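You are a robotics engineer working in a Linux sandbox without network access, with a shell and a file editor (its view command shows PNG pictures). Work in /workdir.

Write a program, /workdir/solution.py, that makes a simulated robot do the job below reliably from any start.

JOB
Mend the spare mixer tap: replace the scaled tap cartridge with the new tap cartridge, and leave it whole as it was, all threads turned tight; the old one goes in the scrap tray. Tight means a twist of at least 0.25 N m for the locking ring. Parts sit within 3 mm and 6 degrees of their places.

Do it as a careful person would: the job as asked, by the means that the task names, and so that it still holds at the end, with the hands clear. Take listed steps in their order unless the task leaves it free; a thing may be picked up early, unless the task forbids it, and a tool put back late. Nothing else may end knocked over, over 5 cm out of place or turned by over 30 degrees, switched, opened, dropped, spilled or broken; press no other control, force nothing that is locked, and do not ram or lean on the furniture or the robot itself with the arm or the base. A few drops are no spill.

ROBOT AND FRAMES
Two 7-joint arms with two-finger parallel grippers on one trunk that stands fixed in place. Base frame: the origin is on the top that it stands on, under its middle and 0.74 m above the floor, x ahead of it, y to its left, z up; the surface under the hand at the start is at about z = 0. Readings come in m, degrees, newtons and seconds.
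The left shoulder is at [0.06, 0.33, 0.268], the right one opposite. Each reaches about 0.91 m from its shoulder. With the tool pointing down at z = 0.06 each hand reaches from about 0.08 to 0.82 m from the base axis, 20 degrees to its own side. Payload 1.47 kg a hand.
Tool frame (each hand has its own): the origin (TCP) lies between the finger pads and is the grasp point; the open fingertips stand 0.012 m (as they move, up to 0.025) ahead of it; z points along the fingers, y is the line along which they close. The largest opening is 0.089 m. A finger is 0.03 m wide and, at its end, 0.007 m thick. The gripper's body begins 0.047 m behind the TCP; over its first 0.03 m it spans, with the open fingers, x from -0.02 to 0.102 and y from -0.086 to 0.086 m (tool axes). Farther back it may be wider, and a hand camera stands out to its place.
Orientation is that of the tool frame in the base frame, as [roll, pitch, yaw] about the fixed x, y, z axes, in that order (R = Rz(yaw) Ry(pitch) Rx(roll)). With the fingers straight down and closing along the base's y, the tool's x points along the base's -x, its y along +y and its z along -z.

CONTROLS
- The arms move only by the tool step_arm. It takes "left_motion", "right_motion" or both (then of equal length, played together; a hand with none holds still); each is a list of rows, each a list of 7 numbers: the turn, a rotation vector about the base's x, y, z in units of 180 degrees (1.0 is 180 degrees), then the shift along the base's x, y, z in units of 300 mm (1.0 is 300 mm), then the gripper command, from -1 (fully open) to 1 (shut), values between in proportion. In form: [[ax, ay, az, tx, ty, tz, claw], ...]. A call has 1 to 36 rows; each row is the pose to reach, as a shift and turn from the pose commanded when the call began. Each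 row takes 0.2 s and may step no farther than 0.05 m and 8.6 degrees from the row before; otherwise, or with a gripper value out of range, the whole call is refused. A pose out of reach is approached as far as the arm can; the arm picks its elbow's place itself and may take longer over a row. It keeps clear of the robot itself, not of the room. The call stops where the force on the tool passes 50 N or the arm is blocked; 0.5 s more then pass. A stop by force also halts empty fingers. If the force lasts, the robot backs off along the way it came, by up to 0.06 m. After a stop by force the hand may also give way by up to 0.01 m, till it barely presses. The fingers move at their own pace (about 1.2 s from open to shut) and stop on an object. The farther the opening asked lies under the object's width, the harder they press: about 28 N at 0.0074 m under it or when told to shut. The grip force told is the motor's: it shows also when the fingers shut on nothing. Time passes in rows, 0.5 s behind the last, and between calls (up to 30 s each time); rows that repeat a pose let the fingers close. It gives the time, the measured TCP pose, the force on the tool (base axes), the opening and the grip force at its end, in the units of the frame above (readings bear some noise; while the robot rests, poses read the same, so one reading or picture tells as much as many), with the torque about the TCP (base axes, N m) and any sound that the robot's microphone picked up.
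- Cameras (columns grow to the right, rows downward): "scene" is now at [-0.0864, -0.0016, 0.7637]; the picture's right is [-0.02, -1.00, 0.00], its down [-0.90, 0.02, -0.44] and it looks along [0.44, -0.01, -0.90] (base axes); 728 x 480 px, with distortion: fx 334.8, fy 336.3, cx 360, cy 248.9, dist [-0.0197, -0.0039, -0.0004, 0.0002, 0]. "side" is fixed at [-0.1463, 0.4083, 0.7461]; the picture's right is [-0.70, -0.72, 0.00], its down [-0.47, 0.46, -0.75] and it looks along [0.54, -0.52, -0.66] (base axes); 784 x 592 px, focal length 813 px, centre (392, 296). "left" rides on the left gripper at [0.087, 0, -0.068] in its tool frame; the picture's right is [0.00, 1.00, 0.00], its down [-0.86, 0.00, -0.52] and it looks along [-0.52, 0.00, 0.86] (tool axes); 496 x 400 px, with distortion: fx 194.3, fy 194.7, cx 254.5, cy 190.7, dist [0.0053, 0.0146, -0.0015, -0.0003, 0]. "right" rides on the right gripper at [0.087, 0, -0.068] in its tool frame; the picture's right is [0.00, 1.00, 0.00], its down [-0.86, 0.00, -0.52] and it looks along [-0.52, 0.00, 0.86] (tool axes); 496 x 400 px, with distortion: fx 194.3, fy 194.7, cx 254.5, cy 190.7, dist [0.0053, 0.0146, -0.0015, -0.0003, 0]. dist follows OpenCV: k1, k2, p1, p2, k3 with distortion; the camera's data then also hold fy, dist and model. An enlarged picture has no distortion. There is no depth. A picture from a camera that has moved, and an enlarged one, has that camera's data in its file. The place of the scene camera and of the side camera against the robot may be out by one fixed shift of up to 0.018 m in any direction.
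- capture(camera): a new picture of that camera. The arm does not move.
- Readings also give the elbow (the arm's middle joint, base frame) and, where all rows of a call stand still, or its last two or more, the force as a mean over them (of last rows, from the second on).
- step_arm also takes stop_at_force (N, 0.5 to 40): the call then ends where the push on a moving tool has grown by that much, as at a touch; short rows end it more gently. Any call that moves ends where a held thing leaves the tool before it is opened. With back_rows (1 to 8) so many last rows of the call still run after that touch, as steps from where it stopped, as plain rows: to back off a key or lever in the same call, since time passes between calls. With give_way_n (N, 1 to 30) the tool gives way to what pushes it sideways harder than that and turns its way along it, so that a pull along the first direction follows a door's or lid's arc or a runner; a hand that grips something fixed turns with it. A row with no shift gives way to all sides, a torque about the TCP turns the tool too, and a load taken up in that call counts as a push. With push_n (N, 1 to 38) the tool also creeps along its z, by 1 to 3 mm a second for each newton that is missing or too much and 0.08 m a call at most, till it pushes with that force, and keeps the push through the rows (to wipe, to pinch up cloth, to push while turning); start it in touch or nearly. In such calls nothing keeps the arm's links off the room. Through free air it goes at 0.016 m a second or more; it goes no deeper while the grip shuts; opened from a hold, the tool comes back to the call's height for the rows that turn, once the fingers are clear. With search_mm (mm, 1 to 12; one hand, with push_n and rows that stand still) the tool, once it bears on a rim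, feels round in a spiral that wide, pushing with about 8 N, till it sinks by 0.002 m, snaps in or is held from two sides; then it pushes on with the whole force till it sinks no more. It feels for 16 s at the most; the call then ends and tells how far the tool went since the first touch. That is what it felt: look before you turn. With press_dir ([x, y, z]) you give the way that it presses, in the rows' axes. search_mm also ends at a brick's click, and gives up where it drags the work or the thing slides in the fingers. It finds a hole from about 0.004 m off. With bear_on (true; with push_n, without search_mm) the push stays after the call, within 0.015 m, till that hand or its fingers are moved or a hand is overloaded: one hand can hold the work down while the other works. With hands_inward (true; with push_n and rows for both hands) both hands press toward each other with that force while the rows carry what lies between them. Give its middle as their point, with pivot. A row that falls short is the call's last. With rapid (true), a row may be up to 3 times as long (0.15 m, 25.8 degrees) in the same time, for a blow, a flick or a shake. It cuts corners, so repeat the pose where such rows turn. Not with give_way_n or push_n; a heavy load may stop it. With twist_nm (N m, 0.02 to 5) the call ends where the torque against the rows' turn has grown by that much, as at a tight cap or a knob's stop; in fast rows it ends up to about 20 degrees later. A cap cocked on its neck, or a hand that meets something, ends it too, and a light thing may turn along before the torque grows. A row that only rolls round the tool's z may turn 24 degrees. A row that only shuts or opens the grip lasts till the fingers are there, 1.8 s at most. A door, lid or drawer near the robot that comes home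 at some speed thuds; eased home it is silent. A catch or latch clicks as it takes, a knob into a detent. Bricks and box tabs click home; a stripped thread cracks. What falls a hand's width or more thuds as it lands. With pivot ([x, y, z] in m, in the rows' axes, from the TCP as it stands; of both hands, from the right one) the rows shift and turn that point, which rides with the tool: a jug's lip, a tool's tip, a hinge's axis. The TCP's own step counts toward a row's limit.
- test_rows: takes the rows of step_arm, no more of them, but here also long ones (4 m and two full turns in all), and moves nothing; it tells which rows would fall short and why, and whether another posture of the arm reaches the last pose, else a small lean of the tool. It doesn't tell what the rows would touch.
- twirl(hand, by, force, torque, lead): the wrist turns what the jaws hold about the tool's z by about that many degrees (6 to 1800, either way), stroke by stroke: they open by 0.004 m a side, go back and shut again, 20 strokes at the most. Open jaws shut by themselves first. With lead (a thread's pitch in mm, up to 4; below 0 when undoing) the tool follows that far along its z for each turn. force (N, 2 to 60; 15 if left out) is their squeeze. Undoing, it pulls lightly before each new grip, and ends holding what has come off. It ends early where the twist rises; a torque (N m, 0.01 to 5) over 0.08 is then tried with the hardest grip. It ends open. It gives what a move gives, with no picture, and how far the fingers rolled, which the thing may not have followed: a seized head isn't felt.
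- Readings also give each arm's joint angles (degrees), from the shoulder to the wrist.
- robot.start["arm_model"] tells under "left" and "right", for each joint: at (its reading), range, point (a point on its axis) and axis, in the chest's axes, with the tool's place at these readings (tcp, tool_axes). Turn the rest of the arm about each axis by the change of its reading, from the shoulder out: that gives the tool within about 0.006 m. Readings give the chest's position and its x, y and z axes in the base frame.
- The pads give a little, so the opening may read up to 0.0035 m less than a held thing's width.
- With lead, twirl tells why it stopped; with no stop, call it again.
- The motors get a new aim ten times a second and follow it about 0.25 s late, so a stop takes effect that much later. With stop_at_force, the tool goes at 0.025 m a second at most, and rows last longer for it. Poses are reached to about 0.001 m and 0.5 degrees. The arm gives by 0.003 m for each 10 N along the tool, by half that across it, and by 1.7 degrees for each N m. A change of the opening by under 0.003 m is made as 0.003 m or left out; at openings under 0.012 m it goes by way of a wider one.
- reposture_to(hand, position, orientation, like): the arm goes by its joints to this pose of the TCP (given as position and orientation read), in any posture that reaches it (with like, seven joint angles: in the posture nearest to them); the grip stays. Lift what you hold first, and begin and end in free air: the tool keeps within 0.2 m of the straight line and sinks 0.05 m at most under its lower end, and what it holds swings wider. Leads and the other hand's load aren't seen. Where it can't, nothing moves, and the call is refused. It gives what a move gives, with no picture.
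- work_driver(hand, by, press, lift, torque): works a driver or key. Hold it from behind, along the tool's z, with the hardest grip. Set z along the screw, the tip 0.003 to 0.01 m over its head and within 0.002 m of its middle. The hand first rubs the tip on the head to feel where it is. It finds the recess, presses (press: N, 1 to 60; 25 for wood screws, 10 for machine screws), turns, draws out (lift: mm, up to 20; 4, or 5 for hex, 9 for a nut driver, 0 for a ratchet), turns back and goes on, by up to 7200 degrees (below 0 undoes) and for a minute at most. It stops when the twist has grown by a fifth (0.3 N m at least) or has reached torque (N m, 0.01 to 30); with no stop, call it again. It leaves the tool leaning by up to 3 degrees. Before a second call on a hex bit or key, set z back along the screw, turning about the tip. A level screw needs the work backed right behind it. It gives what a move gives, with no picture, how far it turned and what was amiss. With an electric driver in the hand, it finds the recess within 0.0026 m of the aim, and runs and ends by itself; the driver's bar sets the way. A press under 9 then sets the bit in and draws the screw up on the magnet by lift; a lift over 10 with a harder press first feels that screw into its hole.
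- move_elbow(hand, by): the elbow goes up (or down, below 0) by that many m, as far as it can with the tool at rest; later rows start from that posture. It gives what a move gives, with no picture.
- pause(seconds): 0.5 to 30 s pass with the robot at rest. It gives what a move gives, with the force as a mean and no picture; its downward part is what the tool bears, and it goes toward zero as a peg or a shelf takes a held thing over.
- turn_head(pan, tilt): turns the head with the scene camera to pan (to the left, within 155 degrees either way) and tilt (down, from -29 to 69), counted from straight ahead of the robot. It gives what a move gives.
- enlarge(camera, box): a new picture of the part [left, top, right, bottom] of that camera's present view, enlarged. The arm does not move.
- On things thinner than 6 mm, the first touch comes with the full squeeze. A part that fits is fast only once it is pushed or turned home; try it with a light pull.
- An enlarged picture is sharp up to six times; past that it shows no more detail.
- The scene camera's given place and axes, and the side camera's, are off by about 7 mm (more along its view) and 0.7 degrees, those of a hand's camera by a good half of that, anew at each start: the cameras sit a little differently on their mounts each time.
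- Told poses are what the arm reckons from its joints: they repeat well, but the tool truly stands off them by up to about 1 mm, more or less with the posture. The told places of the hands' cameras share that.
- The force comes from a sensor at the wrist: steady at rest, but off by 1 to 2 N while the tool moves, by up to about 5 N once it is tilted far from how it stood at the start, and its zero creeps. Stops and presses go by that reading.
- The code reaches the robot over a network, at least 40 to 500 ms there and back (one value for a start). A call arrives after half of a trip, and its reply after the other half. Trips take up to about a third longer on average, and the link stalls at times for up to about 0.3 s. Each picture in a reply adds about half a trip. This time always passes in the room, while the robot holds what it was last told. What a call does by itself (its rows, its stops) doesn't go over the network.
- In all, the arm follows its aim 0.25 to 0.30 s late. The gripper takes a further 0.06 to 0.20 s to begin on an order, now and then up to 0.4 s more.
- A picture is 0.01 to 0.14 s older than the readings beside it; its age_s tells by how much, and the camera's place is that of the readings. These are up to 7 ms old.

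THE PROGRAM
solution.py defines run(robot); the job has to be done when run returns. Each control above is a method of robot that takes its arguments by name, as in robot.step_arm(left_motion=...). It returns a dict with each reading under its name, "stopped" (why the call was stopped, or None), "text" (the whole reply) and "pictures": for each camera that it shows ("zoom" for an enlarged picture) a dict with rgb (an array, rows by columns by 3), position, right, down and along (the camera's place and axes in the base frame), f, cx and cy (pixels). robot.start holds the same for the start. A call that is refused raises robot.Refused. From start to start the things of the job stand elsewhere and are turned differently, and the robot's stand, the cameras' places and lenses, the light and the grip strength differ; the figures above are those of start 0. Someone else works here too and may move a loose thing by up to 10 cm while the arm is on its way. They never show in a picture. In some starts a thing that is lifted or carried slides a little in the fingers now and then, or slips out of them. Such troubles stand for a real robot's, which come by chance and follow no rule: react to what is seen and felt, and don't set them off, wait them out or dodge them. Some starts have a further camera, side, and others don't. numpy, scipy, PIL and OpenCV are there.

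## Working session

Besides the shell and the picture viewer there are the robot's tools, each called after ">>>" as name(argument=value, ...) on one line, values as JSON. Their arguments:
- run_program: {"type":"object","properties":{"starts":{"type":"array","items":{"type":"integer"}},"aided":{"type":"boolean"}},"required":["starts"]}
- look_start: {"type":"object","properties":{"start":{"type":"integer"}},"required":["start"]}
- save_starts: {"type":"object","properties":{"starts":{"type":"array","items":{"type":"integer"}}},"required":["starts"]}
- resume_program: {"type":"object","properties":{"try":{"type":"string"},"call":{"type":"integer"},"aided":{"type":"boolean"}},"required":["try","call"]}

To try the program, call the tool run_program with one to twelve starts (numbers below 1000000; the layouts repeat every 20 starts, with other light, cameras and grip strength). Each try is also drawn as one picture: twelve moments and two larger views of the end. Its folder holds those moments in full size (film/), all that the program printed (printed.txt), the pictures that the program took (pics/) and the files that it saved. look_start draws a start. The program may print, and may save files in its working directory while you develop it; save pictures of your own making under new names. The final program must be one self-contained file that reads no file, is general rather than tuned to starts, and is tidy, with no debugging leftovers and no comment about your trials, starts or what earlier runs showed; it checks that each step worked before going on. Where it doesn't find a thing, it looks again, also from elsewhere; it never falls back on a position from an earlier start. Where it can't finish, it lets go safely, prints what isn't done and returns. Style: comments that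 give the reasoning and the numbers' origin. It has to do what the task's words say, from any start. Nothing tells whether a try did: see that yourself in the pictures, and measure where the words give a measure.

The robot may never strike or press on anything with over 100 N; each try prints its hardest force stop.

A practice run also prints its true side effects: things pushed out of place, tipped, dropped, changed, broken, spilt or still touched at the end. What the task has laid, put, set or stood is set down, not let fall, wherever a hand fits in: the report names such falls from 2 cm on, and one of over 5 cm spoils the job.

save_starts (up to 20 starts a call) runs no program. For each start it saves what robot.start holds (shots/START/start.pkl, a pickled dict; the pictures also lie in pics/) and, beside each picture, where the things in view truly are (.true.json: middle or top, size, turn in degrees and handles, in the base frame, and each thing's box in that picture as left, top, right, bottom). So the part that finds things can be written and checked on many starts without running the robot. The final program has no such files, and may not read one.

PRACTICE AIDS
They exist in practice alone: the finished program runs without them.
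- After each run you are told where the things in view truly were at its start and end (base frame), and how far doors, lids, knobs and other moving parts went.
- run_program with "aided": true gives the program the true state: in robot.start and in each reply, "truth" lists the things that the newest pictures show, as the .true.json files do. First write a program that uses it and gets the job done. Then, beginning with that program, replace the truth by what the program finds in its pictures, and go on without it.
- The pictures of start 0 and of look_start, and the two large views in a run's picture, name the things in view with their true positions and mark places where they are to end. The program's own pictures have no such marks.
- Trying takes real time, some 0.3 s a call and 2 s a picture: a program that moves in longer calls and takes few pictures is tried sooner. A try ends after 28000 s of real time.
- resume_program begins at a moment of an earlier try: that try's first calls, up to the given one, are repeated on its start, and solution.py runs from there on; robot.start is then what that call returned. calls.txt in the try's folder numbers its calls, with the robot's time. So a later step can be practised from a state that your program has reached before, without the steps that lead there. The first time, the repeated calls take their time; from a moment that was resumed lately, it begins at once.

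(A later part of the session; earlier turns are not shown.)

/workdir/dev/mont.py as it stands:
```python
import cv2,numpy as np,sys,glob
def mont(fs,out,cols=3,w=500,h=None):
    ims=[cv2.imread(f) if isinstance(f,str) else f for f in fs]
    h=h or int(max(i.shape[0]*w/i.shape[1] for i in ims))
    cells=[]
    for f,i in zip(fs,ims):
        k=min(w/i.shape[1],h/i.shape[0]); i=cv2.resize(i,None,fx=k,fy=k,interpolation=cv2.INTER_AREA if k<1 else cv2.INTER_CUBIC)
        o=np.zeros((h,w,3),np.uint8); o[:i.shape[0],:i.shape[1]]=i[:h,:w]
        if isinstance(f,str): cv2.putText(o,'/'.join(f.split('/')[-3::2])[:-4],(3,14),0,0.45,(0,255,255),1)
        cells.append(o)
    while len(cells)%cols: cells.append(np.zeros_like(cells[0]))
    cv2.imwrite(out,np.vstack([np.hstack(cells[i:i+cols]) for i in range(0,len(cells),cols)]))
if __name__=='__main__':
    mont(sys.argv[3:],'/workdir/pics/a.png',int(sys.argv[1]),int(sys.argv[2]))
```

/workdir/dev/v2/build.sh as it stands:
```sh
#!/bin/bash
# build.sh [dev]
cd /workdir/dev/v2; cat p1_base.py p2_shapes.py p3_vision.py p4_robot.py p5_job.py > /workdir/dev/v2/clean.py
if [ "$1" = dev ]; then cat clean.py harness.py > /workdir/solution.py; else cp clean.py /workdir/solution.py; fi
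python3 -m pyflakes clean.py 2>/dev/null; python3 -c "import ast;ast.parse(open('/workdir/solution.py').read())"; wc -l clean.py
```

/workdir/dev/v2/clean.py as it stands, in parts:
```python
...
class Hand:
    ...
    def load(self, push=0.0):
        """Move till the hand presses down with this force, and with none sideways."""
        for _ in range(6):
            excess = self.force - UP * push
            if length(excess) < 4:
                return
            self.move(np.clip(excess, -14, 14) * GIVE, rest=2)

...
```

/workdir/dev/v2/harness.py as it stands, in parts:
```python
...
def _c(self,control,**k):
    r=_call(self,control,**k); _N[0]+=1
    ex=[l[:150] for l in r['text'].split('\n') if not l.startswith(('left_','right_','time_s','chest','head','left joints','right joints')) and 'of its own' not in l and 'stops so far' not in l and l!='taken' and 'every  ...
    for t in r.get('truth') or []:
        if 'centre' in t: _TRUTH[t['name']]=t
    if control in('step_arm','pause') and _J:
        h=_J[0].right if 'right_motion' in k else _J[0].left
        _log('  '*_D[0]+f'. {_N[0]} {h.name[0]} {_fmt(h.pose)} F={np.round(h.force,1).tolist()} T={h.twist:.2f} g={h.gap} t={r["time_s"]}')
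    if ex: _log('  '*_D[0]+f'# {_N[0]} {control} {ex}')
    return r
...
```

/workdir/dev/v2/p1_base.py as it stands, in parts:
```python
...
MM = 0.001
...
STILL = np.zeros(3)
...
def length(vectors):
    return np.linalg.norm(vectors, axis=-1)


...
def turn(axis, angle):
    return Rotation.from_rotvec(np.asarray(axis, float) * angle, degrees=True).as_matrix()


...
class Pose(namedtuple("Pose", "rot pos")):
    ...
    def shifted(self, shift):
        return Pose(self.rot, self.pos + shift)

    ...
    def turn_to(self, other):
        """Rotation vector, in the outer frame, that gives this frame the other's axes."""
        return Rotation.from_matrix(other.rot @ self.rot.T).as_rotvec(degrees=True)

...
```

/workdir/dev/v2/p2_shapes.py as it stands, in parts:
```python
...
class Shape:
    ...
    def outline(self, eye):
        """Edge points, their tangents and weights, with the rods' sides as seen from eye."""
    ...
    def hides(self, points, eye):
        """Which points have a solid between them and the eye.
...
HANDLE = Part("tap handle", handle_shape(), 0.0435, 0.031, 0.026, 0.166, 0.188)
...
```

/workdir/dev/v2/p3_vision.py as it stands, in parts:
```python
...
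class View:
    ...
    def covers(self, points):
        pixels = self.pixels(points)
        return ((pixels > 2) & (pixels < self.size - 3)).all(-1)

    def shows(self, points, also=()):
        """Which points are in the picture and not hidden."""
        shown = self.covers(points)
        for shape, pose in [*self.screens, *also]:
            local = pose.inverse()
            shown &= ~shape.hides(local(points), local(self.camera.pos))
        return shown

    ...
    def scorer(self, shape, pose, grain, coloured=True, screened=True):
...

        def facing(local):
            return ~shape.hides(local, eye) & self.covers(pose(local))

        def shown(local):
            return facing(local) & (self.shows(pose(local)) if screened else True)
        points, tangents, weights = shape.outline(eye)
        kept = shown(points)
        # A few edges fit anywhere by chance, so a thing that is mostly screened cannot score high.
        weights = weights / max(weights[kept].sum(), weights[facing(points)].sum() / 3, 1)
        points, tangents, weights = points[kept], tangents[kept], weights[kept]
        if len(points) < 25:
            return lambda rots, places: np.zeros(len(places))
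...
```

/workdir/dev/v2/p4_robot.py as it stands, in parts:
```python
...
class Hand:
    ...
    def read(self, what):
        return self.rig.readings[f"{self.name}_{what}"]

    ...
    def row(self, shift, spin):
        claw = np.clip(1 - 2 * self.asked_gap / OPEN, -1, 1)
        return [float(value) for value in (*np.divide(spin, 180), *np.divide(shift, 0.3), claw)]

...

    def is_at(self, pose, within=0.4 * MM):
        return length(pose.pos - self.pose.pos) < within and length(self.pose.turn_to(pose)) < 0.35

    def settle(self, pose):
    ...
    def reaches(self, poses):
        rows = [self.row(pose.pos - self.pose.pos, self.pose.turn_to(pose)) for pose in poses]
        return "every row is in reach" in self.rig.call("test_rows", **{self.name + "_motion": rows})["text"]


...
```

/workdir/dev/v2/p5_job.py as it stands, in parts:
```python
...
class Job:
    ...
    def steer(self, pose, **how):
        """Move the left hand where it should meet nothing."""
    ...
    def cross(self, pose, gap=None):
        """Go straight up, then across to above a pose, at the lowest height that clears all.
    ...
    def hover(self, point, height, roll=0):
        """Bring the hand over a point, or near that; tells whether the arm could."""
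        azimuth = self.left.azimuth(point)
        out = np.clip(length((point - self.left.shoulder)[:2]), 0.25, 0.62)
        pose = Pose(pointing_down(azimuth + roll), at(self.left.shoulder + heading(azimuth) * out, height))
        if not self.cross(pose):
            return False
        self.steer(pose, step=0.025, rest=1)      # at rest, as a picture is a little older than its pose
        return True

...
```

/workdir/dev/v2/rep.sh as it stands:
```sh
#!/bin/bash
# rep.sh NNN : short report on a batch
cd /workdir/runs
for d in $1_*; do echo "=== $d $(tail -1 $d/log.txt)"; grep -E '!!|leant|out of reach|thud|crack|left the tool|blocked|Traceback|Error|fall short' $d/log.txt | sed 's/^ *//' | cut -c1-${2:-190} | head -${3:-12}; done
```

```bash
cd /workdir; dev/v2/rep.sh 022 260 8
```

```text
=== 022_start10 END calls 492 cpu 52.022860825
# 216 test_rows ['left hand would fall short: row 3, 4, 5, 6, 7 (row 3: the arm is stretched; short by 0.003 m and 8.0 degrees; another posture of the arm reaches the l']
# 217 test_rows ['left hand would fall short: row 3, 4, 5, 6, 7 (row 3: the arm is stretched; short by 0.006 m and 15.0 degrees; another posture of the arm reaches the ']
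# 430 step_arm ['heard: snap', 'stopped in row 3 (left hand): the held thing left the tool; the commanded pose is now the measured one']
=== 022_start11 END calls 506 cpu 52.21441859
# 47 test_rows ["right hand would fall short: row 2, 3, 4, 5 (row 2: the arm would meet the robot's body; short by 0.073 m and 0.0 degrees; another posture of the arm "]
# 48 test_rows ["right hand would fall short: row 2, 3, 4, 5 (row 2: the arm would meet the robot's body; short by 0.063 m and 0.0 degrees; another posture of the arm "]
# 49 test_rows ["right hand would fall short: row 2, 3, 4, 5 (row 2: the arm would meet the robot's body; short by 0.033 m and 0.0 degrees; another posture of the arm "]
# 386 test_rows ["left hand would fall short: row 7, 8 (row 7: the arm would meet the robot's body; short by 0.023 m and 116.0 degrees; another posture of the arm reach"]
# 387 test_rows ['left hand would fall short: row 6, 7, 8 (row 6: joint 2, 7 at its end (1 is at the shoulder); short by 0.022 m and 106.0 degrees; another posture of t']
# 445 step_arm ['stopped in row 3 (left hand): the held thing left the tool; the commanded pose is now the measured one']
=== 022_start14 END calls 528 cpu 56.819075375
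# 113 test_rows ["left hand would fall short: row 7, 8 (row 7: the arm would meet the robot's body; short by 0.003 m and 14.0 degrees; another posture of the arm reache"]
!! Mishap: no pose for the hand is both clear and in reach | at (580.3,278.6,90.9|25.2,0.4) gap 0.0729
# 387 test_rows ['left hand would fall short: row 7, 8 (row 7: joint 7 at its end (1 is at the shoulder); short by 0.019 m and 100.0 degrees; another posture of the arm']
# 388 test_rows ['left hand would fall short: row 6, 7, 8 (row 6: joint 7 at its end (1 is at the shoulder); short by 0.019 m and 99.0 degrees; another posture of the a']
=== 022_start17 END calls 194 cpu 63.483120729
# 76 test_rows ['left hand would fall short: row 7, 8 (row 7: joint 7 at its end (1 is at the shoulder); short by 0.004 m and 49.0 degrees; another posture of the arm ']
# 77 test_rows ["left hand would fall short: row 6, 7, 8 (row 6: the arm would meet the robot's body; short by 0.006 m and 82.0 degrees; another posture of the arm rea"]
# 120 test_rows ["left hand would fall short: row 6, 7, 8 (row 6: the arm would meet the robot's body; short by 0.004 m and 53.0 degrees; another posture of the arm rea"]
!! Mishap: no pose for the hand is both clear and in reach | at (398.9,40.7,90.6|40.0,0.2) gap 0.0724
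# 124 test_rows ["left hand would fall short: row 7, 8 (row 7: the arm would meet the robot's body; short by 0.003 m and 40.0 degrees; another posture of the arm reache"]
# 134 test_rows ["left hand would fall short: row 6, 7, 8 (row 6: the arm would meet the robot's body; short by 0.0 m and 58.0 degrees; another posture of the arm reach"]
!! Mishap: no pose for the hand is both clear and in reach | at (276.8,-26.6,249.6|41.5,0.1) gap 0.0724
# 137 test_rows ["left hand would fall short: row 7, 8 (row 7: the arm would meet the robot's body; short by 0.001 m and 40.0 degrees; another posture of the arm reache"]
=== 022_start2 END calls 515 cpu 51.914969619
=== 022_start3 END calls 508 cpu 70.142859219
!! Mishap: the tap handle is not where it was | at (440.1,420.7,90.2|-104.8,0.2) gap 0.0619
=== 022_start4 END calls 514 cpu 61.698907837
# 438 test_rows ["left hand would fall short: row 6, 7, 8 (row 6: the arm would meet the robot's body; short by 0.026 m and 134.0 degrees; another posture of the arm re"]
!! Mishap: the arm cannot go where it should | at (429.2,349.4,249.3|150.4,0.1) gap 0.0435
# 441 test_rows ["left hand would fall short: row 5, 6, 7, 8 (row 5: the arm would meet the robot's body; short by 0.017 m and 90.0 degrees; another posture of the arm "]
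!! Mishap: the tap is not where it was | at (360.4,160.9,249.8|-101.8,0.1) gap 0.0435
!! Mishap: the tap is not where it was | at (330.3,52.8,250.1|-59.8,0.2) gap 0.0435
=== 022_start5 END calls 530 cpu 53.386192552
# 372 test_rows ['left hand would fall short: row 7, 8 (row 7: joint 2, 7 at its end (1 is at the shoulder); short by 0.024 m and 111.0 degrees; another posture of the ']
# 373 test_rows ['left hand would fall short: row 6, 7, 8 (row 6: joint 2, 7 at its end (1 is at the shoulder); short by 0.017 m and 78.0 degrees; another posture of th']
!! Mishap: the hand met something on its way | at (429.9,428.6,45.3|-104.9,0.1) gap 0.0729
=== 022_start6 END calls 188 cpu 61.603077385
# 116 test_rows ['left hand would fall short: row 6, 7, 8 (row 6: joint 2, 7 at its end (1 is at the shoulder); short by 0.005 m and 30.0 degrees; another posture of th']
!! Mishap: no pose for the hand is both clear and in reach | at (360.4,359.4,94.6|91.5,0.2) gap 0.0728
# 120 test_rows ["left hand would fall short: row 6, 7, 8 (row 6: the arm would meet the robot's body; short by 0.006 m and 45.0 degrees; another posture of the arm rea"]
!! Mishap: the tap is not where it was | at (553.6,248.6,250.5|90.5,0.2) gap 0.0728
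# 132 test_rows ['left hand would fall short: row 7, 8 (row 7: joint 7 at its end (1 is at the shoulder); short by 0.002 m and 37.0 degrees; another posture of the arm ']
# 142 test_rows ['left hand would fall short: row 6, 7, 8 (row 6: joint 2, 7 at its end (1 is at the shoulder); short by 0.001 m and 38.0 degrees; another posture of th']
!! Mishap: no pose for the hand is both clear and in reach | at (406.6,121.8,250.3|68.7,0.2) gap 0.0728
# 145 test_rows ['left hand would fall short: row 7, 8 (row 7: joint 7 at its end (1 is at the shoulder); short by 0.0 m and 20.0 degrees; another posture of the arm re']
=== 022_start7 END calls 194 cpu 63.26486795
# 120 test_rows ["left hand would fall short: row 5, 6, 7, 8 (row 5: the arm would meet the robot's body; short by 0.012 m and 94.0 degrees; another posture of the arm "]
!! Mishap: no pose for the hand is both clear and in reach | at (349.8,210.2,94.5|95.0,0.3) gap 0.0727
# 124 test_rows ["left hand would fall short: row 6, 7, 8 (row 6: the arm would meet the robot's body; short by 0.009 m and 72.0 degrees; another posture of the arm rea"]
# 134 test_rows ["left hand would fall short: row 6, 7, 8 (row 6: the arm would meet the robot's body; short by 0.0 m and 57.0 degrees; another posture of the arm reach"]
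!! Mishap: no pose for the hand is both clear and in reach | at (301.5,-29.7,249.7|43.9,0.2) gap 0.0727
# 137 test_rows ["left hand would fall short: row 7, 8 (row 7: the arm would meet the robot's body; short by 0.001 m and 37.0 degrees; another posture of the arm reache"]
# 147 test_rows ["left hand would fall short: row 6, 7, 8 (row 6: the arm would meet the robot's body; short by 0.0 m and 57.0 degrees; another posture of the arm reach"]
!! Mishap: no pose for the hand is both clear and in reach | at (301.0,-30.2,250.3|43.9,0.2) gap 0.0727
=== 022_start8 END calls 516 cpu 57.595180052
# 118 test_rows ["left hand would fall short: row 7, 8 (row 7: the arm would meet the robot's body; short by 0.002 m and 12.0 degrees; another posture of the arm reache"]
!! Mishap: no pose for the hand is both clear and in reach | at (480.1,351.3,90.5|16.4,0.4) gap 0.0726
# 395 test_rows ['left hand would fall short: row 7, 8 (row 7: joint 2, 7 at its end (1 is at the shoulder); short by 0.019 m and 108.0 degrees; another posture of the ']
# 396 test_rows ['left hand would fall short: row 5, 6, 7 (row 5: joint 2, 7 at its end (1 is at the shoulder); short by 0.012 m and 58.0 degrees; another posture of th']
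=== 022_start9 END calls 529 cpu 65.811451448
# 448 test_rows ["left hand would fall short: row 6, 7, 8 (row 6: the arm would meet the robot's body; short by 0.026 m and 133.0 degrees; another posture of the arm re"]
!! Mishap: the arm cannot go where it should | at (510.1,309.9,249.8|150.0,0.1) gap 0.0437
# 451 test_rows ["left hand would fall short: row 5, 6, 7, 8 (row 5: the arm would meet the robot's body; short by 0.016 m and 90.0 degrees; another posture of the arm "]
```

```bash
cd /workdir && sed -n '/^1[0-9][0-9] take_off(locking ring)/,$p' runs/022_start7/log.txt | head -14 | cut -c1-200; cat dev/kin.py; head -c 1500 runs/022_start7/calls.txt; python3 - <<'EOF'
import pickle
s=pickle.load(open('shots/0/start.pkl','rb'))
import pprint; pprint.pprint(s['arm_model']['left'],width=200)
EOF
```

```text
119 take_off(locking ring)
  119 hold_tap()
  119 grip_on_tap(locking ring,-120)
    119 choose([[(300.8,-30.7,161.5|-176.3,0.0),0.04436]],0.0656,Room)
      # 120 test_rows ["left hand would fall short: row 5, 6, 7, 8 (row 5: the arm would meet the robot's body; short by 0.012 m and 94.0 degrees; another posture of the arm "]
      !! Mishap: no pose for the hand is both clear and in reach | at (349.8,210.2,94.5|95.0,0.3) gap 0.0727
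120 regroup(locking ring)
  . 121 l (349.7,210.3,94.2|95.0,0.2) F=[-0.1, 0.0, 0.3] T=-0.01 g=0.0727 t=187.4
  . 122 l (349.8,210.3,98.4|95.0,0.3) F=[0.0, -0.2, 0.3] T=-0.01 g=0.0727 t=188.3
  . 123 l (349.8,210.7,249.6|95.1,0.2) F=[0.0, 0.2, 0.3] T=0.00 g=0.0727 t=190.2
  123 find_tap()
    123 seek([Shape,Shape],[9],[0.301, -0.031, 0.0],[tap],0.25)
      # 124 test_rows ["left hand would fall short: row 6, 7, 8 (row 6: the arm would meet the robot's body; short by 0.009 m and 72.0 degrees; another posture of the arm rea"]
      . 126 l (301.3,-30.3,300.8|43.8,0.2) F=[-0.2, 0.3, 0.4] T=-0.01 g=0.0727 t=194.3
import numpy as np, pickle, json
from scipy.spatial.transform import Rotation as Rot
from scipy.optimize import least_squares
def down(az):
    c,s=np.cos(np.radians(az)),np.sin(np.radians(az))
    return np.array([[c,s,0],[s,-c,0],[0,0,-1.]])
def lean(az,t):
    return Rot.from_rotvec(np.radians(t)*np.array([-np.sin(np.radians(az)),np.cos(np.radians(az)),0])).as_matrix()@down(az)
def rot(a,t):
    K=np.array([[0,-a[2],a[1]],[a[2],0,-a[0]],[-a[1],a[0],0]]); return np.eye(3)+np.sin(t)*K+(1-np.cos(t))*K@K
class Arm:
    def __init__(s,st,h):
        m=st['arm_model'][h]; o=np.array(st['chest position'])
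        s.at=np.array(m['at']); s.lim=np.array(m['range']); s.pt=np.array(m['point'])+o; s.ax=np.array(m['axis']); s.ax/=np.linalg.norm(s.ax,axis=1)[:,None]
        s.tcp=np.array(m['tcp'])+o; s.R=np.array(m['tool_axes']).T
    def fk(s,q):
        R=np.eye(3); t=np.zeros(3); pts=[]; axs=[]
        for p,a,d in zip(s.pt,s.ax,np.radians(q-s.at)):
            pts.append(R@p+t); axs.append(R@a)
            Q=rot(a,d); t=t+R@(p-Q@p); R=R@Q
        return R@s.tcp+t,R@s.R,np.array(pts),np.array(axs)
    def ik(s,p,R,q0,w=1e-4):
        def f(q):
            a,B,_,_=s.fk(q); return np.r_[(a-p)*10,Rot.from_matrix(B@R.T).as_rotvec()*3,w*(q-q0)]
        r=least_squares(f,np.clip(q0,s.lim[:,0]+1,s.lim[:,1]-1),bounds=(s.lim[:,0],s.lim[:,1]),max_nfev=60)
        return r.x,np.linalg.norm(r.fun[:6])
def truth(i):
    T={}
    import glob
    for f in glob.glob(f'/workdir/shots/{i}/pics/*.true.json'):
        for t in json.load(open(f))['things']:
            if 'centre' in t: T[t['name']]=t
    return T
1 0.9 s step_arm
2 4.7 s step_arm
3 5.7 s step_arm
4 8.8 s step_arm
5 10.2 s turn_head
6 10.4 s capture
7 11.8 s enlarge
8 12.2 s capture
9 13.0 s enlarge
10 13.4 s capture
11 14.1 s enlarge
12 14.5 s capture
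13 33.0 s enlarge
14 33.7 s capture
15 34.8 s enlarge
16 35.3 s capture
17 36.0 s test_rows
18 40.4 s step_arm
19 41.3 s step_arm
20 42.6 s step_arm
21 42.8 s enlarge
22 43.5 s capture
23 44.1 s test_rows
24 45.4 s step_arm
25 46.4 s step_arm
26 47.7 s step_arm
27 47.9 s enlarge
28 48.8 s test_rows
29 49.9 s step_arm
30 52.8 s step_arm
31 54.1 s step_arm
32 54.4 s enlarge
33 55.3 s test_rows
34 58.4 s step_arm
35 59.3 s step_arm
36 60.6 s step_arm
37 60.8 s enlarge
38 61.5 s capture
39 62.0 s test_rows
40 65.0 s step_arm
41 66.0 s step_arm
42 67.3 s step_arm
43 67.6 s enlarge
44 68.2 s capture
45 69.8 s test_rows
46 72.5 s step_arm
47 73.4 s step_arm
48 76.3 s step_arm
49 79.2 s step_arm
50 79.6 s test_rows
51 81.9 s step_arm
52 82.1 s enlarge
53 84.6 s step_arm
54 87.4 s step_arm
55 88.5 s step_arm
56 89.6 s step_arm
57 90.7 s step_arm
58 92.2 s step_arm
59 92.8 s test_rows
60 95.5 s step_arm
61 96.6 s step_arm
62 96.8 s enlarge
63 98.8 s step_arm
64 100.0 s step_arm
65 101.2 s step_arm
66 102.3 s step_arm
67 105.6 s step_arm
68 106.7 s step_arm
69 108.7 s step_arm
70 110.0 s step_arm
71 111.3 s step_arm
72 112.6 s step_arm
73 113.9 s step_arm
74 115.2 s step_arm
75 116.6 s step_arm
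76 117.9 s step_arm
77 119.2 s step_arm
78 121.5 s step_arm
79 121.7 s enlarge
80 123.7 {'at': [65.03, -42.31, -25.79, 123.9, -17.08, 95.16, -136.23],
 'axis': [[0.0, 0.0, -1.0], [0.9065, 0.4221, 0.0], [0.2841, -0.6102, -0.7396], [0.6804, 0.6718, -0.2929], [-0.7191, 0.689, -0.0905], [0.6918, 0.7221, -0.0003], [-0.0002, 0.0006, 1.0]],
 'point': [[0.06, 0.33, 0.0], [0.06, 0.33, 0.0], [-0.0232, 0.5088, 0.2167], [0.0122, 0.4867, 0.2485], [0.2694, 0.2719, 0.3533], [0.2694, 0.2719, 0.3533], [0.3243, 0.2192, 0.2563]],
 'range': [[-175.0, 175.0], [-116.0, 118.0], [-175.0, 175.0], [-3.0, 181.0], [-175.0, 175.0], [-95.0, 178.0], [-175.0, 175.0]],
 'slides': [False, False, False, False, False, False, False],
 'tcp': [0.3244, 0.2191, 0.1065],
 'tool_axes': [[-1.0, 0.0001, -0.0002], [0.0001, 1.0, -0.0006], [0.0002, -0.0006, -1.0]]}
```

```bash
cd /workdir && for s in 3 5; do echo == $s; grep -B14 -A28 '!!' runs/022_start$s/log.txt | cut -c1-140; done; echo == 4; grep -B10 -A3 '!! Mishap: the tap is not' runs/022_start4/log.txt | cut -c1-140
```

```text
== 3
    438 measure_on_tap(dome cover)
      438 measure_tap()
        ~ v0439 search <(316.8,180.8,0.0|-81.9,0.0) s=0.58> 2nd 0.10 0.4s
        -> View (316.8,180.8,0.0|-81.9,0.0)
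      ~ v0439 search <(316.8,180.8,133.2|-81.9,0.0) s=0.80> 2nd 0.10 0.1s
      -> <(316.8,180.8,133.2|-81.9,0.0) s=0.80>
439 put_on(tap handle)
  439 pick_up(tap handle)
    439 choose([6],0.0615,Room)
      . 441 l (440.8,420.8,250.5|-104.8,0.4) F=[-0.1, 0.2, 0.3] T=-0.01 g=0.0619 t=717.6
      -> (440.5,421.0,26.0|-104.9,0.0)
    . 442 l (440.1,420.7,90.2|-104.8,0.2) F=[0.3, -0.3, 0.1] T=-0.01 g=0.0619 t=719.9
    442 measure_loose(tap handle,(440.5,421.0,0.0|-119.9,0.0))
      ~ v0443 search <(455.5,418.8,0.0|-99.4,0.0) s=0.02> 2nd 0.01 0.3s
      !! Mishap: the tap handle is not where it was | at (440.1,420.7,90.2|-104.8,0.2) gap 0.0619
443 regroup(tap handle)
  . 444 l (440.1,420.8,90.5|-104.8,0.2) F=[0.4, -0.2, -0.1] T=-0.01 g=0.0619 t=723.0
  . 445 l (440.8,420.6,93.8|-104.8,0.2) F=[-0.2, 0.3, 0.0] T=-0.01 g=0.0619 t=723.8
  . 446 l (440.5,420.9,250.5|-104.8,0.2) F=[0.1, 0.2, -0.1] T=-0.01 g=0.0619 t=725.8
  446 find_loose(tap handle,[0.441, 0.421, 0.0])
    446 seek([Shape],[24],[0.441, 0.421, 0.0],[tap handle],0.35)
      . 448 l (440.2,421.0,300.1|-86.6,0.2) F=[0.1, 0.0, 0.0] T=-0.01 g=0.0619 t=727.5
      . 449 l (441.1,420.8,300.3|-86.7,0.3) F=[0.3, -0.2, 0.3] T=-0.01 g=0.0619 t=728.5
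      ~ v0450 search <(508.3,449.8,0.0|-118.4,0.0) s=0.49> 2nd 0.00 1.3s
      ~ v0451 refine <(507.7,450.4,0.0|-118.0,0.0) s=1.04>
      -> (507.7,450.4,0.0|-118.0,0.0)
451 put_on(tap handle)
  451 pick_up(tap handle)
    451 choose([6],0.0615,Room)
      . 453 l (507.2,451.2,249.8|47.1,0.4) F=[0.1, 0.0, 0.3] T=-0.01 g=0.0619 t=735.1
      -> (507.7,450.4,26.0|47.0,0.0)
    . 454 l (507.5,449.8,90.3|46.9,0.2) F=[-0.5, -0.2, 0.6] T=0.00 g=0.0619 t=737.3
    454 measure_loose(tap handle,(507.7,450.4,0.0|-118.0,0.0))
      ~ v0455 search <(508.7,450.2,0.0|-117.8,0.0) s=0.79> 2nd 0.14 0.3s
      -> (508.7,450.2,0.0|-117.8,0.0)
    . 456 l (509.0,450.0,91.7|47.2,0.1) F=[0.3, -0.1, 0.5] T=0.00 g=0.0619 t=738.9
    . 457 l (508.8,449.8,90.5|47.2,0.1) F=[0.5, -0.3, 0.1] T=0.00 g=0.0619 t=739.9
    . 458 l (509.0,451.0,90.8|47.2,0.1) F=[0.2, 0.1, 0.0] T=-0.01 g=0.0619 t=740.9
    . 459 l (508.4,450.2,26.3|47.2,0.4) F=[0.0, 0.0, 0.2] T=0.00 g=0.0619 t=744.2
    . 460 l (508.4,450.0,26.4|47.2,0.1) F=[0.4, 0.2, 0.0] T=-0.01 g=0.0619 t=745.2
    . 461 l (508.3,450.0,26.4|47.2,0.1) F=[0.3, 0.1, 0.2] T=0.00 g=0.0619 t=746.3
    . 462 l (509.7,450.1,25.4|47.2,0.1) F=[0.1, 0.3, 0.6] T=0.01 g=0.0619 t=747.3
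    . 463 l (509.4,450.3,25.7|47.5,0.4) F=[0.1, -0.3, -0.4] T=-0.01 g=0.0437 t=749.3
== 5
    371 choose([24],0.0728,Room)
      # 372 test_rows ['left hand would fall short: row 7, 8 (row 7: joint 2, 7 at its end (1 is at the shoulder); short by 0.024 m and 111.
      # 373 test_rows ['left hand would fall short: row 6, 7, 8 (row 6: joint 2, 7 at its end (1 is at the shoulder); short by 0.017 m and 7
      . 375 l (430.5,427.4,249.8|-105.0,0.1) F=[-0.3, 0.2, 0.2] T=0.00 g=0.0729 t=595.6
      -> (430.2,429.2,25.5|-105.0,0.0)
    . 376 l (430.8,430.0,90.8|-105.0,0.3) F=[-0.2, 0.0, 0.0] T=0.00 g=0.0729 t=598.6
    376 measure_loose(dome cover,(430.2,429.2,0.0|-150.0,0.0))
      ~ v0377 search <(429.5,428.7,0.0|-150.0,0.0) s=0.91> 2nd 0.16 0.2s
      -> (429.5,428.7,0.0|-150.0,0.0)
    . 378 l (429.8,429.0,90.6|-105.0,0.2) F=[-0.2, 0.1, 0.1] T=0.00 g=0.0729 t=600.0
    . 379 l (428.9,429.2,90.7|-105.0,0.1) F=[0.0, 0.0, 0.0] T=0.00 g=0.0729 t=601.0
    . 380 l (430.0,428.3,90.5|-105.0,0.1) F=[-0.1, 0.0, 0.3] T=0.00 g=0.0729 t=602.0
    . 381 l (429.9,428.6,45.3|-104.9,0.1) F=[-0.7, 0.3, 1.6] T=0.01 g=0.0729 t=605.0
    # 381 step_arm ["stopped in row 12 (left hand): the force on the tool changed by as much as was asked; the commanded pose now lies on th
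    !! Mishap: the hand met something on its way | at (429.9,428.6,45.3|-104.9,0.1) gap 0.0729
381 regroup(dome cover)
  . 382 l (429.3,428.8,45.6|-104.9,0.2) F=[-0.4, 0.6, 2.8] T=0.01 g=0.0732 t=607.6
  . 383 l (429.3,428.6,48.3|-104.9,0.1) F=[-0.4, 0.1, 0.0] T=0.00 g=0.0729 t=608.4
  . 384 l (428.7,428.3,251.0|-104.9,0.1) F=[0.2, -0.1, 0.1] T=0.01 g=0.0729 t=610.4
  384 find_loose(dome cover,[0.429, 0.429, 0.0])
    384 seek([Shape],[[3]],[0.429, 0.429, 0.0],[dome cover],0.35)
      . 386 l (430.0,428.6,299.6|-85.0,0.1) F=[-0.1, -0.2, -0.2] T=0.00 g=0.0729 t=612.1
      . 387 l (430.1,428.7,299.4|-85.1,0.1) F=[0.1, 0.0, 0.0] T=0.00 g=0.0729 t=613.1
      ~ v0388 search <(489.2,418.9,0.0|0.0,0.0) s=0.96> 2nd 0.34 0.3s
      ~ v0389 refine <(488.4,419.2,0.0|0.0,0.0) s=1.00>
      -> (488.4,419.2,0.0|0.0,0.0)
389 put_on(dome cover)
  389 pick_up(dome cover)
    389 choose([24],0.0728,Room)
      . 391 l (488.3,419.5,250.8|74.8,0.3) F=[0.1, -0.2, 0.4] T=0.01 g=0.0729 t=619.2
      -> (488.4,419.2,25.5|75.0,0.0)
    . 392 l (487.8,419.5,89.9|74.9,0.1) F=[-0.2, -0.1, 0.2] T=0.01 g=0.0729 t=621.4
    392 measure_loose(dome cover,(488.4,419.2,0.0|0.0,0.0))
      ~ v0393 search <(488.3,419.0,0.0|0.0,0.0) s=0.96> 2nd 0.21 0.2s
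      -> (488.3,419.0,0.0|0.0,0.0)
    . 394 l (488.0,418.4,91.4|75.4,0.1) F=[-0.3, 0.1, 0.2] T=0.01 g=0.0729 t=622.7
    . 395 l (489.2,419.7,90.3|74.9,0.4) F=[-0.1, 0.0, 0.4] T=0.01 g=0.0729 t=623.8
    . 396 l (488.0,418.4,90.2|74.9,0.1) F=[-0.1, -0.2, 0.1] T=0.02 g=0.0729 t=624.8
    . 397 l (488.6,419.4,25.2|74.9,0.4) F=[-0.1, 0.1, 0.2] T=0.01 g=0.0729 t=628.0
    . 398 l (487.3,419.2,26.2|75.4,0.1) F=[0.0, 0.0, 0.3] T=0.01 g=0.0729 t=629.0
    . 399 l (488.4,419.2,24.9|74.9,0.1) F=[-0.2, 0.1, 0.2] T=0.01 g=0.0729 t=630.0
    . 400 l (488.5,418.2,26.1|74.9,0.4) F=[-0.2, 0.2, 0.2] T=0.00 g=0.0729 t=631.0
    . 401 l (488.9,418.2,26.2|74.9,0.4) F=[0.1, 0.2, 2.3] T=0.01 g=0.0549 t=633.0
== 4
      ~ v0446 refine <(419.5,149.6,0.0|-102.0,0.0) s=0.59>
      -> (419.5,149.6,0.0|-102.0,0.0)
    ->  (419.5,149.6,0.0|-102.0,0.0)
446 put_on(tap handle)
  446 let_tap_go()
  446 bring(tap handle)
    . 448 l (360.3,161.0,249.7|-101.9,0.1) F=[0.3, 0.3, -1.1] T=0.00 g=0.0435 t=733.8
    . 449 l (360.4,160.9,249.8|-101.8,0.1) F=[0.0, 0.1, -1.1] T=0.00 g=0.0435 t=734.9
    449 measure_tap()
      ~ v0450 search <(427.4,143.8,0.0|-102.0,0.0) s=0.09> 2nd 0.09 0.4s
      !! Mishap: the tap is not where it was | at (360.4,160.9,249.8|-101.8,0.1) gap 0.0435
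450 regroup(tap handle)
  . 451 l (360.4,160.9,249.8|-101.8,0.1) F=[0.1, 0.1, -1.0] T=0.00 g=0.0435 t=738.2
  . 452 l (360.3,161.2,253.7|-101.8,0.1) F=[0.3, 0.2, -1.1] T=-0.01 g=0.0435 t=739.1
--
      ~ v0457 refine <(383.1,82.5,0.0|-60.0,0.0) s=0.28>
      -> (383.1,82.5,0.0|-60.0,0.0)
    ->  (383.1,82.5,0.0|-60.0,0.0)
457 put_on(tap handle)
  457 let_tap_go()
  457 bring(tap handle)
    . 459 l (330.7,52.4,250.1|-59.7,0.3) F=[-0.2, 0.1, -0.8] T=0.00 g=0.0435 t=748.1
    . 460 l (330.3,52.8,250.1|-59.8,0.2) F=[0.1, 0.4, -1.2] T=0.00 g=0.0435 t=749.2
    460 measure_tap()
      ~ v0461 search <(392.6,91.5,0.0|-60.0,0.0) s=0.03> 2nd 0.02 0.5s
      !! Mishap: the tap is not where it was | at (330.3,52.8,250.1|-59.8,0.2) gap 0.0435
461 regroup(tap handle)
  . 462 l (330.3,52.8,250.1|-59.8,0.2) F=[0.3, 0.1, -0.9] T=0.00 g=0.0435 t=752.6
  . 463 l (330.4,52.3,254.0|-59.8,0.2) F=[-0.4, 0.5, -1.2] T=-0.01 g=0.0435 t=753.5
```

```bash
cd /workdir && sed -n '/^4[0-9][0-9] regroup(tap handle)/,/^4[0-9][0-9] put_on/p' runs/022_start4/log.txt | grep -E '~|->|regroup|seek' | cut -c1-140; python3 dev/mont.py 2 600 runs/022_start4/v0445.jpg runs/022_start4/v0446.jpg runs/022_start4/v0456.jpg runs/022_start4/v0457.jpg
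```

```text
438 regroup(tap handle)
    440 seek([Shape],[9],[0.311, 0.019, 0.0],[tap],0.25)
      ~ v0445 search <(419.9,149.4,0.0|-102.2,0.0) s=0.56> 2nd 0.24 2.4s
      ~ v0446 refine <(419.5,149.6,0.0|-102.0,0.0) s=0.59>
      -> (419.5,149.6,0.0|-102.0,0.0)
    ->  (419.5,149.6,0.0|-102.0,0.0)
450 regroup(tap handle)
    452 seek([Shape],[9],[0.419, 0.15, 0.0],[tap],0.25)
      ~ v0456 search <(383.4,82.2,0.0|-60.0,0.0) s=0.30> 2nd 0.25 2.4s
      ~ v0457 refine <(383.1,82.5,0.0|-60.0,0.0) s=0.28>
      -> (383.1,82.5,0.0|-60.0,0.0)
    ->  (383.1,82.5,0.0|-60.0,0.0)
461 regroup(tap handle)
    463 seek([Shape],[9],[0.383, 0.082, 0.0],[tap],0.25)
      ~ v0467 search <(324.4,23.2,0.0|-78.8,0.0) s=0.31> 2nd 0.22 2.5s
      ~ v0468 refine <(324.4,23.1,0.0|-79.5,0.0) s=0.28>
      -> (324.4,23.1,0.0|-79.5,0.0)
    ->  (324.4,23.1,0.0|-79.5,0.0)
```

View /workdir/pics/a.png

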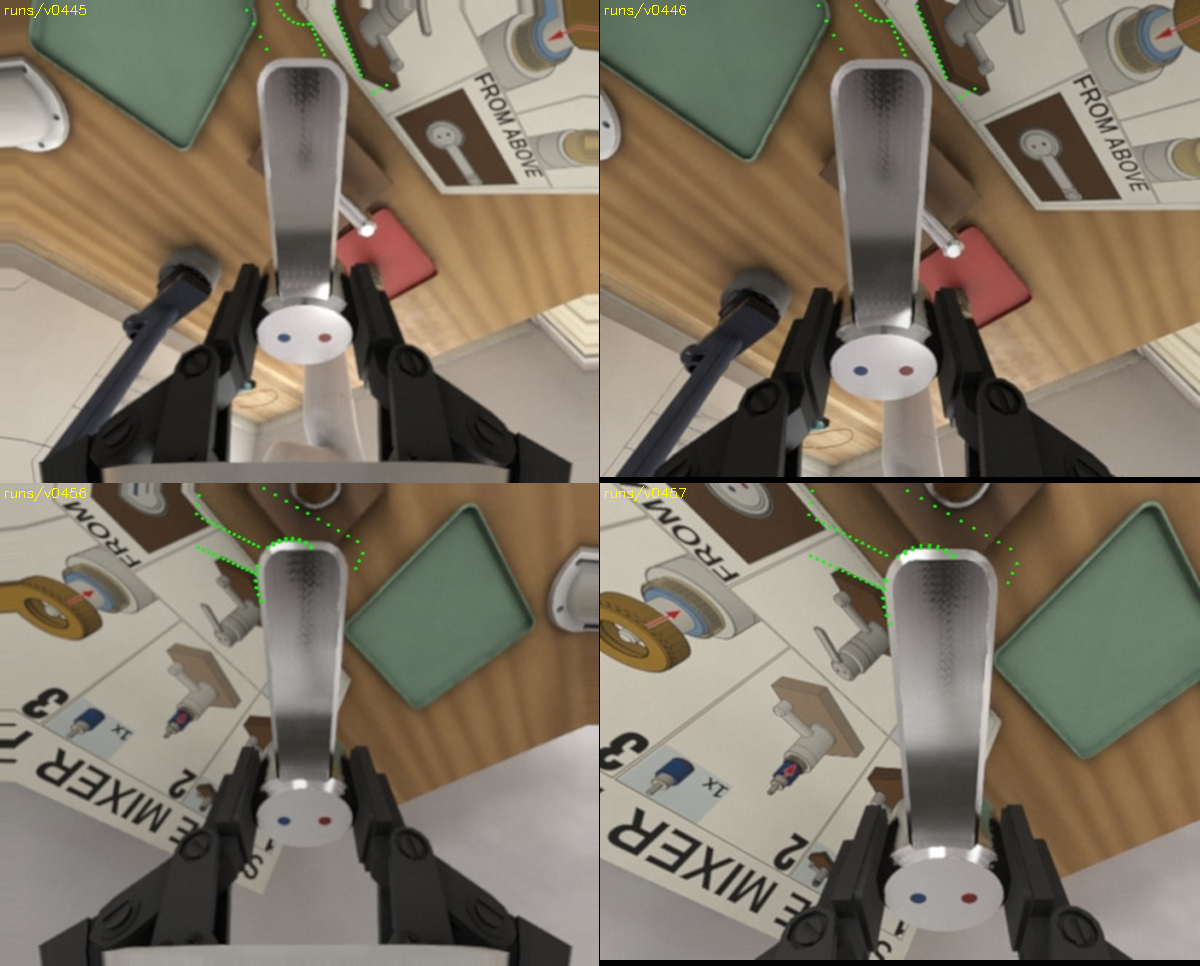

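```bash
cd /workdir/dev/v2 && cat > ed.py <<'EOF'
def sub(f,a,b,n=1):
    f={'1':'p1_base.py','2':'p2_shapes.py','3':'p3_vision.py','4':'p4_robot.py','5':'p5_job.py','h':'harness.py'}.get(f,f)
    s=open('/workdir/dev/v2/'+f).read(); assert s.count(a)>=1,(f,a); assert n!=1 or s.count(a)==1,(f,a,s.count(a)); open('/workdir/dev/v2/'+f,'w').write(s.replace(a,b))
EOF
python3 - <<'EOF'
from ed import sub
sub('3','''
        def facing(local):
            return ~shape.hides(local, eye) & self.covers(pose(local))

        def shown(local):
            return facing(local) & (self.shows(pose(local)) if screened else True)
        points, tangents, weights = shape.outline(eye)
        kept = shown(points)
        # A few edges fit anywhere by chance, so a thing that is mostly screened cannot score high.
        weights = weights / max(weights[kept].sum(), weights[facing(points)].sum() / 3, 1)
''','''
        def shown(local):
            return ~shape.hides(local, eye) & (self.shows if screened else self.covers)(pose(local))
        points, tangents, weights = shape.outline(eye)
        kept = shown(points)
        # A few edges fit anywhere by chance, so a thing that is mostly out of sight cannot score high.
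        weights = weights / max(weights[kept].sum(), 0.4 * weights[~shape.hides(points, eye)].sum(), 1)
''')
sub('4','''        rows = [self.row(pose.pos - self.pose.pos, self.pose.turn_to(pose)) for pose in poses]
''','''        """Whether the arm can go through these poses. Turns add up, also beyond half a turn."""
        rows, last = [], STILL
        for pose in poses:
            spin = self.pose.turn_to(pose)
            other_way = spin * (1 - 360 / max(length(spin), 1e-6))
            last = spin if length(spin - last) < length(other_way - last) else other_way
            rows.append(self.row(pose.pos - self.pose.pos, last))
''')
sub('4','''    def is_at(self, pose, within=0.4 * MM):
        return length(pose.pos - self.pose.pos) < within and length(self.pose.turn_to(pose)) < 0.35
''','''    def is_at(self, pose, within=0.8 * MM):
        return length(pose.pos - self.pose.pos) < within and length(self.pose.turn_to(pose)) < 0.5
''')
sub('5','''        if not self.cross(pose):
            return False
        self.steer(pose, step=0.025, rest=1)''','''        if self.held is HANDLE:     # its lever hides what lies straight below
            pose = pose.shifted(0.09 * pose.rot[:, 1] * np.sign(pose.rot[:, 1] @ (self.left.shoulder - pose.pos)))
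        if not self.cross(pose):
            return False
        self.steer(pose, step=0.025, rest=1)''')
sub('h','''g={h.gap} t={r["time_s"]}')''','''g={h.gap} t={r["time_s"]} q={[round(x) for x in h.read("joint angles")]}')''')
EOF
cat /tmp/b.py | head -70
```

```text
exec(open('/workdir/dev/v2/t.py').read())
from multiprocessing import Pool
ORDER=['old','ring','dome','handle']
def one(run):
    out=[]; S=data.shots(run); second=False
    for c in S:
        if c['tag']=='new_wide': second=True
        if '_' not in c['tag'] or c['tag']=='calib_wide': continue
        n,kind=c['tag'].split('_',1); v=view(c,run); k=0 if n=='new' else ORDER.index(n)
        O=(['new']+ORDER[1:]) if second else ORDER
        tool=Pose(c['rot'],c['pos']); T=true(c,n)
        if c['tag'] in('old_grip','ring_grip','handle_over_tap') and (not second or n=='handle'): continue
        if (kind=='look' and not second) or kind in('over_tap','fitted'):
            s=tap(O[:k+(kind!='over_tap')]); T=true(c,'tap')
            M=v.search(s,[T.rot],grid(T.pos+[0.003,-0.002,0],0.02,0.0025),0.0025,sliding(0.0012,2),0.0003,4)
        elif kind in('look','put'):
            M=v.search(SH[n],yaws(T.yaw-23,T.yaw+30,10) if n=='handle' else [T.rot],grid(T.pos+[0.003,-0.002,0],0.02,0.0025),0.0025,sliding(0.0012,5*(n=='handle')),0.0003,4)
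        elif kind=='wide' and second:
            g=grid(T.pos+[0.03,-0.02,0],0.15,0.005)
            M=v.search(SH[n],yaws(0,360,15) if n=='handle' else [T.rot],g,0.005,sliding(0.0025,7*(n=='handle')),0.001,6)
        elif kind in('grip','held','over_held'):
            X,Y,Z=tool.rot.T; off={'handle':0.026,'dome':0.0255,'ring':0.0245,'old':0.065,'new':0.065}[n]
            g=np.array([tool.pos+X*a+Z*(b+off) for a in np.arange(-0.006,0.007,0.002) for b in np.arange(-0.006,0.017,0.002)])
            R0=turn(UP,bearing(X))
            M=v.search(SH[n],[R0],g,0.002,[(X*0.001,STILL),(Y*0.0007,STILL),(Z*0.001,STILL),(STILL,Y*2)]+[(STILL,Z*2)]*(n=='handle'),0.0003,3)
        else: continue
        m=M[0]; sec=[q.score for q in M if length(q.pose.pos-m.pose.pos)>0.003]+[0]
        e=(m.pose.pos-T.pos)
        out.append((c['tag']+'2'*second,run,c['file'],e*1000,e@tool.rot*1000,wrap(m.pose.yaw-T.yaw),m.score,sec[0],m.pose.tilt-c['truth'][NAME[n]]['tilt'],tool.inverse()(m.pose.pos)*1000))
    return out
cv2.setNumThreads(1)
with Pool(2) as p: R=p.map(one,GOOD)
D={}
for out in R:
    med=np.median([o[3] for o in out if 'look' in o[0] or 'fitted' in o[0]],0)
    for o in out: D.setdefault(o[0],[]).append((*(o[3]-med),o[5],o[6],o[7],o[8],o[1],o[2]))
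pickle.dump(R,open('/tmp/R.pkl','wb'))
for k,v in D.items():
    a=np.array([x[:7] for x in v]); e=length(a[:,:2]); i=a[:,4].argmin()
    print(f'{k:18s} n={len(a):2d} xy med {np.median(e):.1f} max {e.max():.1f} z {a[:,2].min():.1f}..{a[:,2].max():.1f} yaw {np.abs(a[:,3]).max():3.0f} tilt {a[:,6].min():.1f}..{a[:,6].max():.1f} score {a[:,4].min():.2f} {np.median(a[:,4]):.2f} false {a[:,5].max():.2f} ratio {(a[:,5]/a[:,4]).max():.2f}',v[i][7][4:],v[e.argmax()][7][4:])
```

```bash
cd /workdir && export OMP_NUM_THREADS=1 && timeout 550 python3 /tmp/b.py 2>&1 | cut -c1-130; dev/v2/build.sh dev
```

```text
handle_look        n=14 xy med 0.3 max 0.6 z 0.0..0.0 yaw   1 tilt 0.0..0.0 score 0.62 0.74 false 0.13 ratio 0.18 start0 start8
handle_grip        n=14 xy med 0.5 max 1.1 z -0.4..0.9 yaw   1 tilt 0.2..1.1 score 0.78 0.88 false 0.00 ratio 0.00 start14 start6
handle_held        n=14 xy med 0.4 max 1.1 z -0.3..2.7 yaw   1 tilt 0.2..1.0 score 0.75 0.92 false 0.00 ratio 0.00 start12 start13
handle_put         n=14 xy med 0.7 max 1.5 z 0.0..0.0 yaw   1 tilt 0.0..0.0 score 0.80 0.95 false 0.15 ratio 0.15 start0 start4
dome_look          n=14 xy med 0.2 max 0.7 z 0.0..0.0 yaw   2 tilt 0.0..0.0 score 0.51 0.71 false 0.14 ratio 0.27 start14 start0
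dome_grip          n=14 xy med 0.7 max 1.2 z -0.0..1.0 yaw 110 tilt 0.0..0.2 score 0.58 0.72 false 0.00 ratio 0.00 start0 start14
dome_held          n=14 xy med 0.8 max 1.0 z -0.3..1.3 yaw 110 tilt -1.0..0.5 score 0.57 0.81 false 0.42 ratio 0.48 start0 start12
dome_put           n=14 xy med 0.7 max 1.8 z 0.0..0.0 yaw   0 tilt 0.0..0.0 score 0.72 0.95 false 0.20 ratio 0.19 start14 start4
ring_look          n=14 xy med 0.2 max 0.9 z 0.0..0.0 yaw   2 tilt 0.0..0.0 score 0.49 0.58 false 0.12 ratio 0.22 start14 start0
ring_held          n=14 xy med 0.7 max 1.2 z -0.1..1.5 yaw 174 tilt 0.0..0.6 score 0.46 0.71 false 0.53 ratio 0.76 start5 start6
ring_put           n=14 xy med 0.6 max 1.1 z 0.0..0.0 yaw   0 tilt 0.0..0.0 score 0.58 0.66 false 0.12 ratio 0.19 start13 start4
old_look           n=14 xy med 0.3 max 0.4 z 0.0..0.0 yaw   9 tilt -1.0..0.0 score 0.42 0.55 false 0.15 ratio 0.28 start0 start3
old_held           n=14 xy med 0.6 max 1.4 z -0.6..0.8 yaw 110 tilt -0.3..0.6 score 0.49 0.58 false 0.38 ratio 0.73 start0 start6
old_put            n=14 xy med 0.6 max 1.3 z 0.0..0.0 yaw   0 tilt 0.0..0.0 score 0.53 0.65 false 0.14 ratio 0.22 start0 start4
new_wide2          n=14 xy med 0.8 max 1.4 z 0.0..0.0 yaw   0 tilt 0.0..0.0 score 0.59 0.68 false 0.15 ratio 0.23 start0 start11
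new_look2          n=14 xy med 0.6 max 0.9 z 0.0..0.0 yaw   0 tilt 0.0..0.0 score 0.70 0.79 false 0.12 ratio 0.17 start0 start13
new_grip2          n=14 xy med 0.5 max 1.2 z -1.0..1.7 yaw  43 tilt 0.0..0.7 score 0.61 0.65 false 0.50 ratio 0.80 start14 start3
new_over_tap2      n=14 xy med 0.3 max 0.7 z 0.0..0.0 yaw   1 tilt -1.0..0.0 score 0.38 0.47 false 0.17 ratio 0.37 start7 start7
new_over_held2     n=14 xy med 0.6 max 1.4 z -0.6..1.3 yaw  42 tilt -0.9..0.7 score 0.54 0.66 false 0.38 ratio 0.61 start14 start0
new_fitted2        n=14 xy med 0.4 max 1.4 z 0.0..0.0 yaw   1 tilt 0.0..0.0 score 0.50 0.62 false 0.15 ratio 0.30 start0 start0
ring_wide2         n=14 xy med 1.0 max 1.6 z 0.0..0.0 yaw   0 tilt 0.0..0.0 score 0.65 0.71 false 0.13 ratio 0.19 start14 start12
ring_look2         n=14 xy med 0.5 max 1.1 z 0.0..0.0 yaw   0 tilt 0.0..0.0 score 0.56 0.66 false 0.12 ratio 0.20 start12 start4
ring_grip2         n=14 xy med 0.6 max 1.4 z -0.2..1.2 yaw 169 tilt -2.5..1.1 score 0.58 0.72 false 0.00 ratio 0.00 start12 start1
ring_over_tap2     n=13 xy med 0.3 max 1.0 z 0.0..0.0 yaw   1 tilt -3.0..0.0 score 0.47 0.53 false 0.18 ratio 0.35 start13 start0
ring_over_held2    n=13 xy med 0.4 max 0.8 z -0.2..1.5 yaw 169 tilt -2.9..0.9 score 0.41 0.67 false 0.00 ratio 0.00 start5 start5
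ring_fitted2       n=13 xy med 0.3 max 0.8 z 0.0..0.0 yaw   3 tilt 0.0..0.0 score 0.49 0.58 false 0.11 ratio 0.18 start7 start8
dome_wide2         n=13 xy med 1.0 max 1.4 z 0.0..0.0 yaw   0 tilt 0.0..0.0 score 0.77 0.90 false 0.37 ratio 0.40 start12 start5
dome_look2         n=13 xy med 0.8 max 1.4 z 0.0..0.0 yaw   0 tilt 0.0..0.0 score 0.71 0.94 false 0.22 ratio 0.26 start14 start4
dome_grip2         n=12 xy med 0.9 max 1.5 z -0.0..1.2 yaw 111 tilt 0.0..0.4 score 0.75 0.88 false 0.00 ratio 0.00 start14 start10
dome_over_tap2     n=12 xy med 0.4 max 0.8 z 0.0..0.0 yaw   1 tilt -1.0..0.0 score 0.41 0.46 false 0.21 ratio 0.44 start14 start10
dome_over_held2    n=12 xy med 0.6 max 0.9 z -0.0..1.3 yaw 111 tilt -0.7..0.5 score 0.58 0.84 false 0.00 ratio 0.00 start0 start1
dome_fitted2       n=12 xy med 0.4 max 1.0 z 0.0..0.0 yaw   1 tilt 0.0..0.0 score 0.50 0.56 false 0.22 ratio 0.39 start8 start10
handle_wide2       n=13 xy med 0.4 max 1.1 z 0.0..0.0 yaw   1 tilt 0.0..0.0 score 0.60 0.89 false 0.16 ratio 0.17 start17 start13
handle_look2       n=13 xy med 0.5 max 1.0 z 0.0..0.0 yaw   1 tilt 0.0..0.0 score 0.76 0.95 false 0.14 ratio 0.18 start17 start12
handle_grip2       n=12 xy med 0.7 max 1.7 z -0.2..0.6 yaw   1 tilt 0.1..1.1 score 0.81 0.89 false 0.15 ratio 0.18 start7 start12
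handle_over_held2  n=11 xy med 0.4 max 1.3 z 0.0..6.4 yaw   1 tilt -0.5..1.1 score 0.75 0.91 false 0.00 ratio 0.00 start12 start3
handle_fitted2     n=11 xy med 0.8 max 1.7 z 0.0..0.0 yaw  10 tilt 0.0..0.0 score 0.52 0.66 false 0.13 ratio 0.23 start0 start0
1480 clean.py
```

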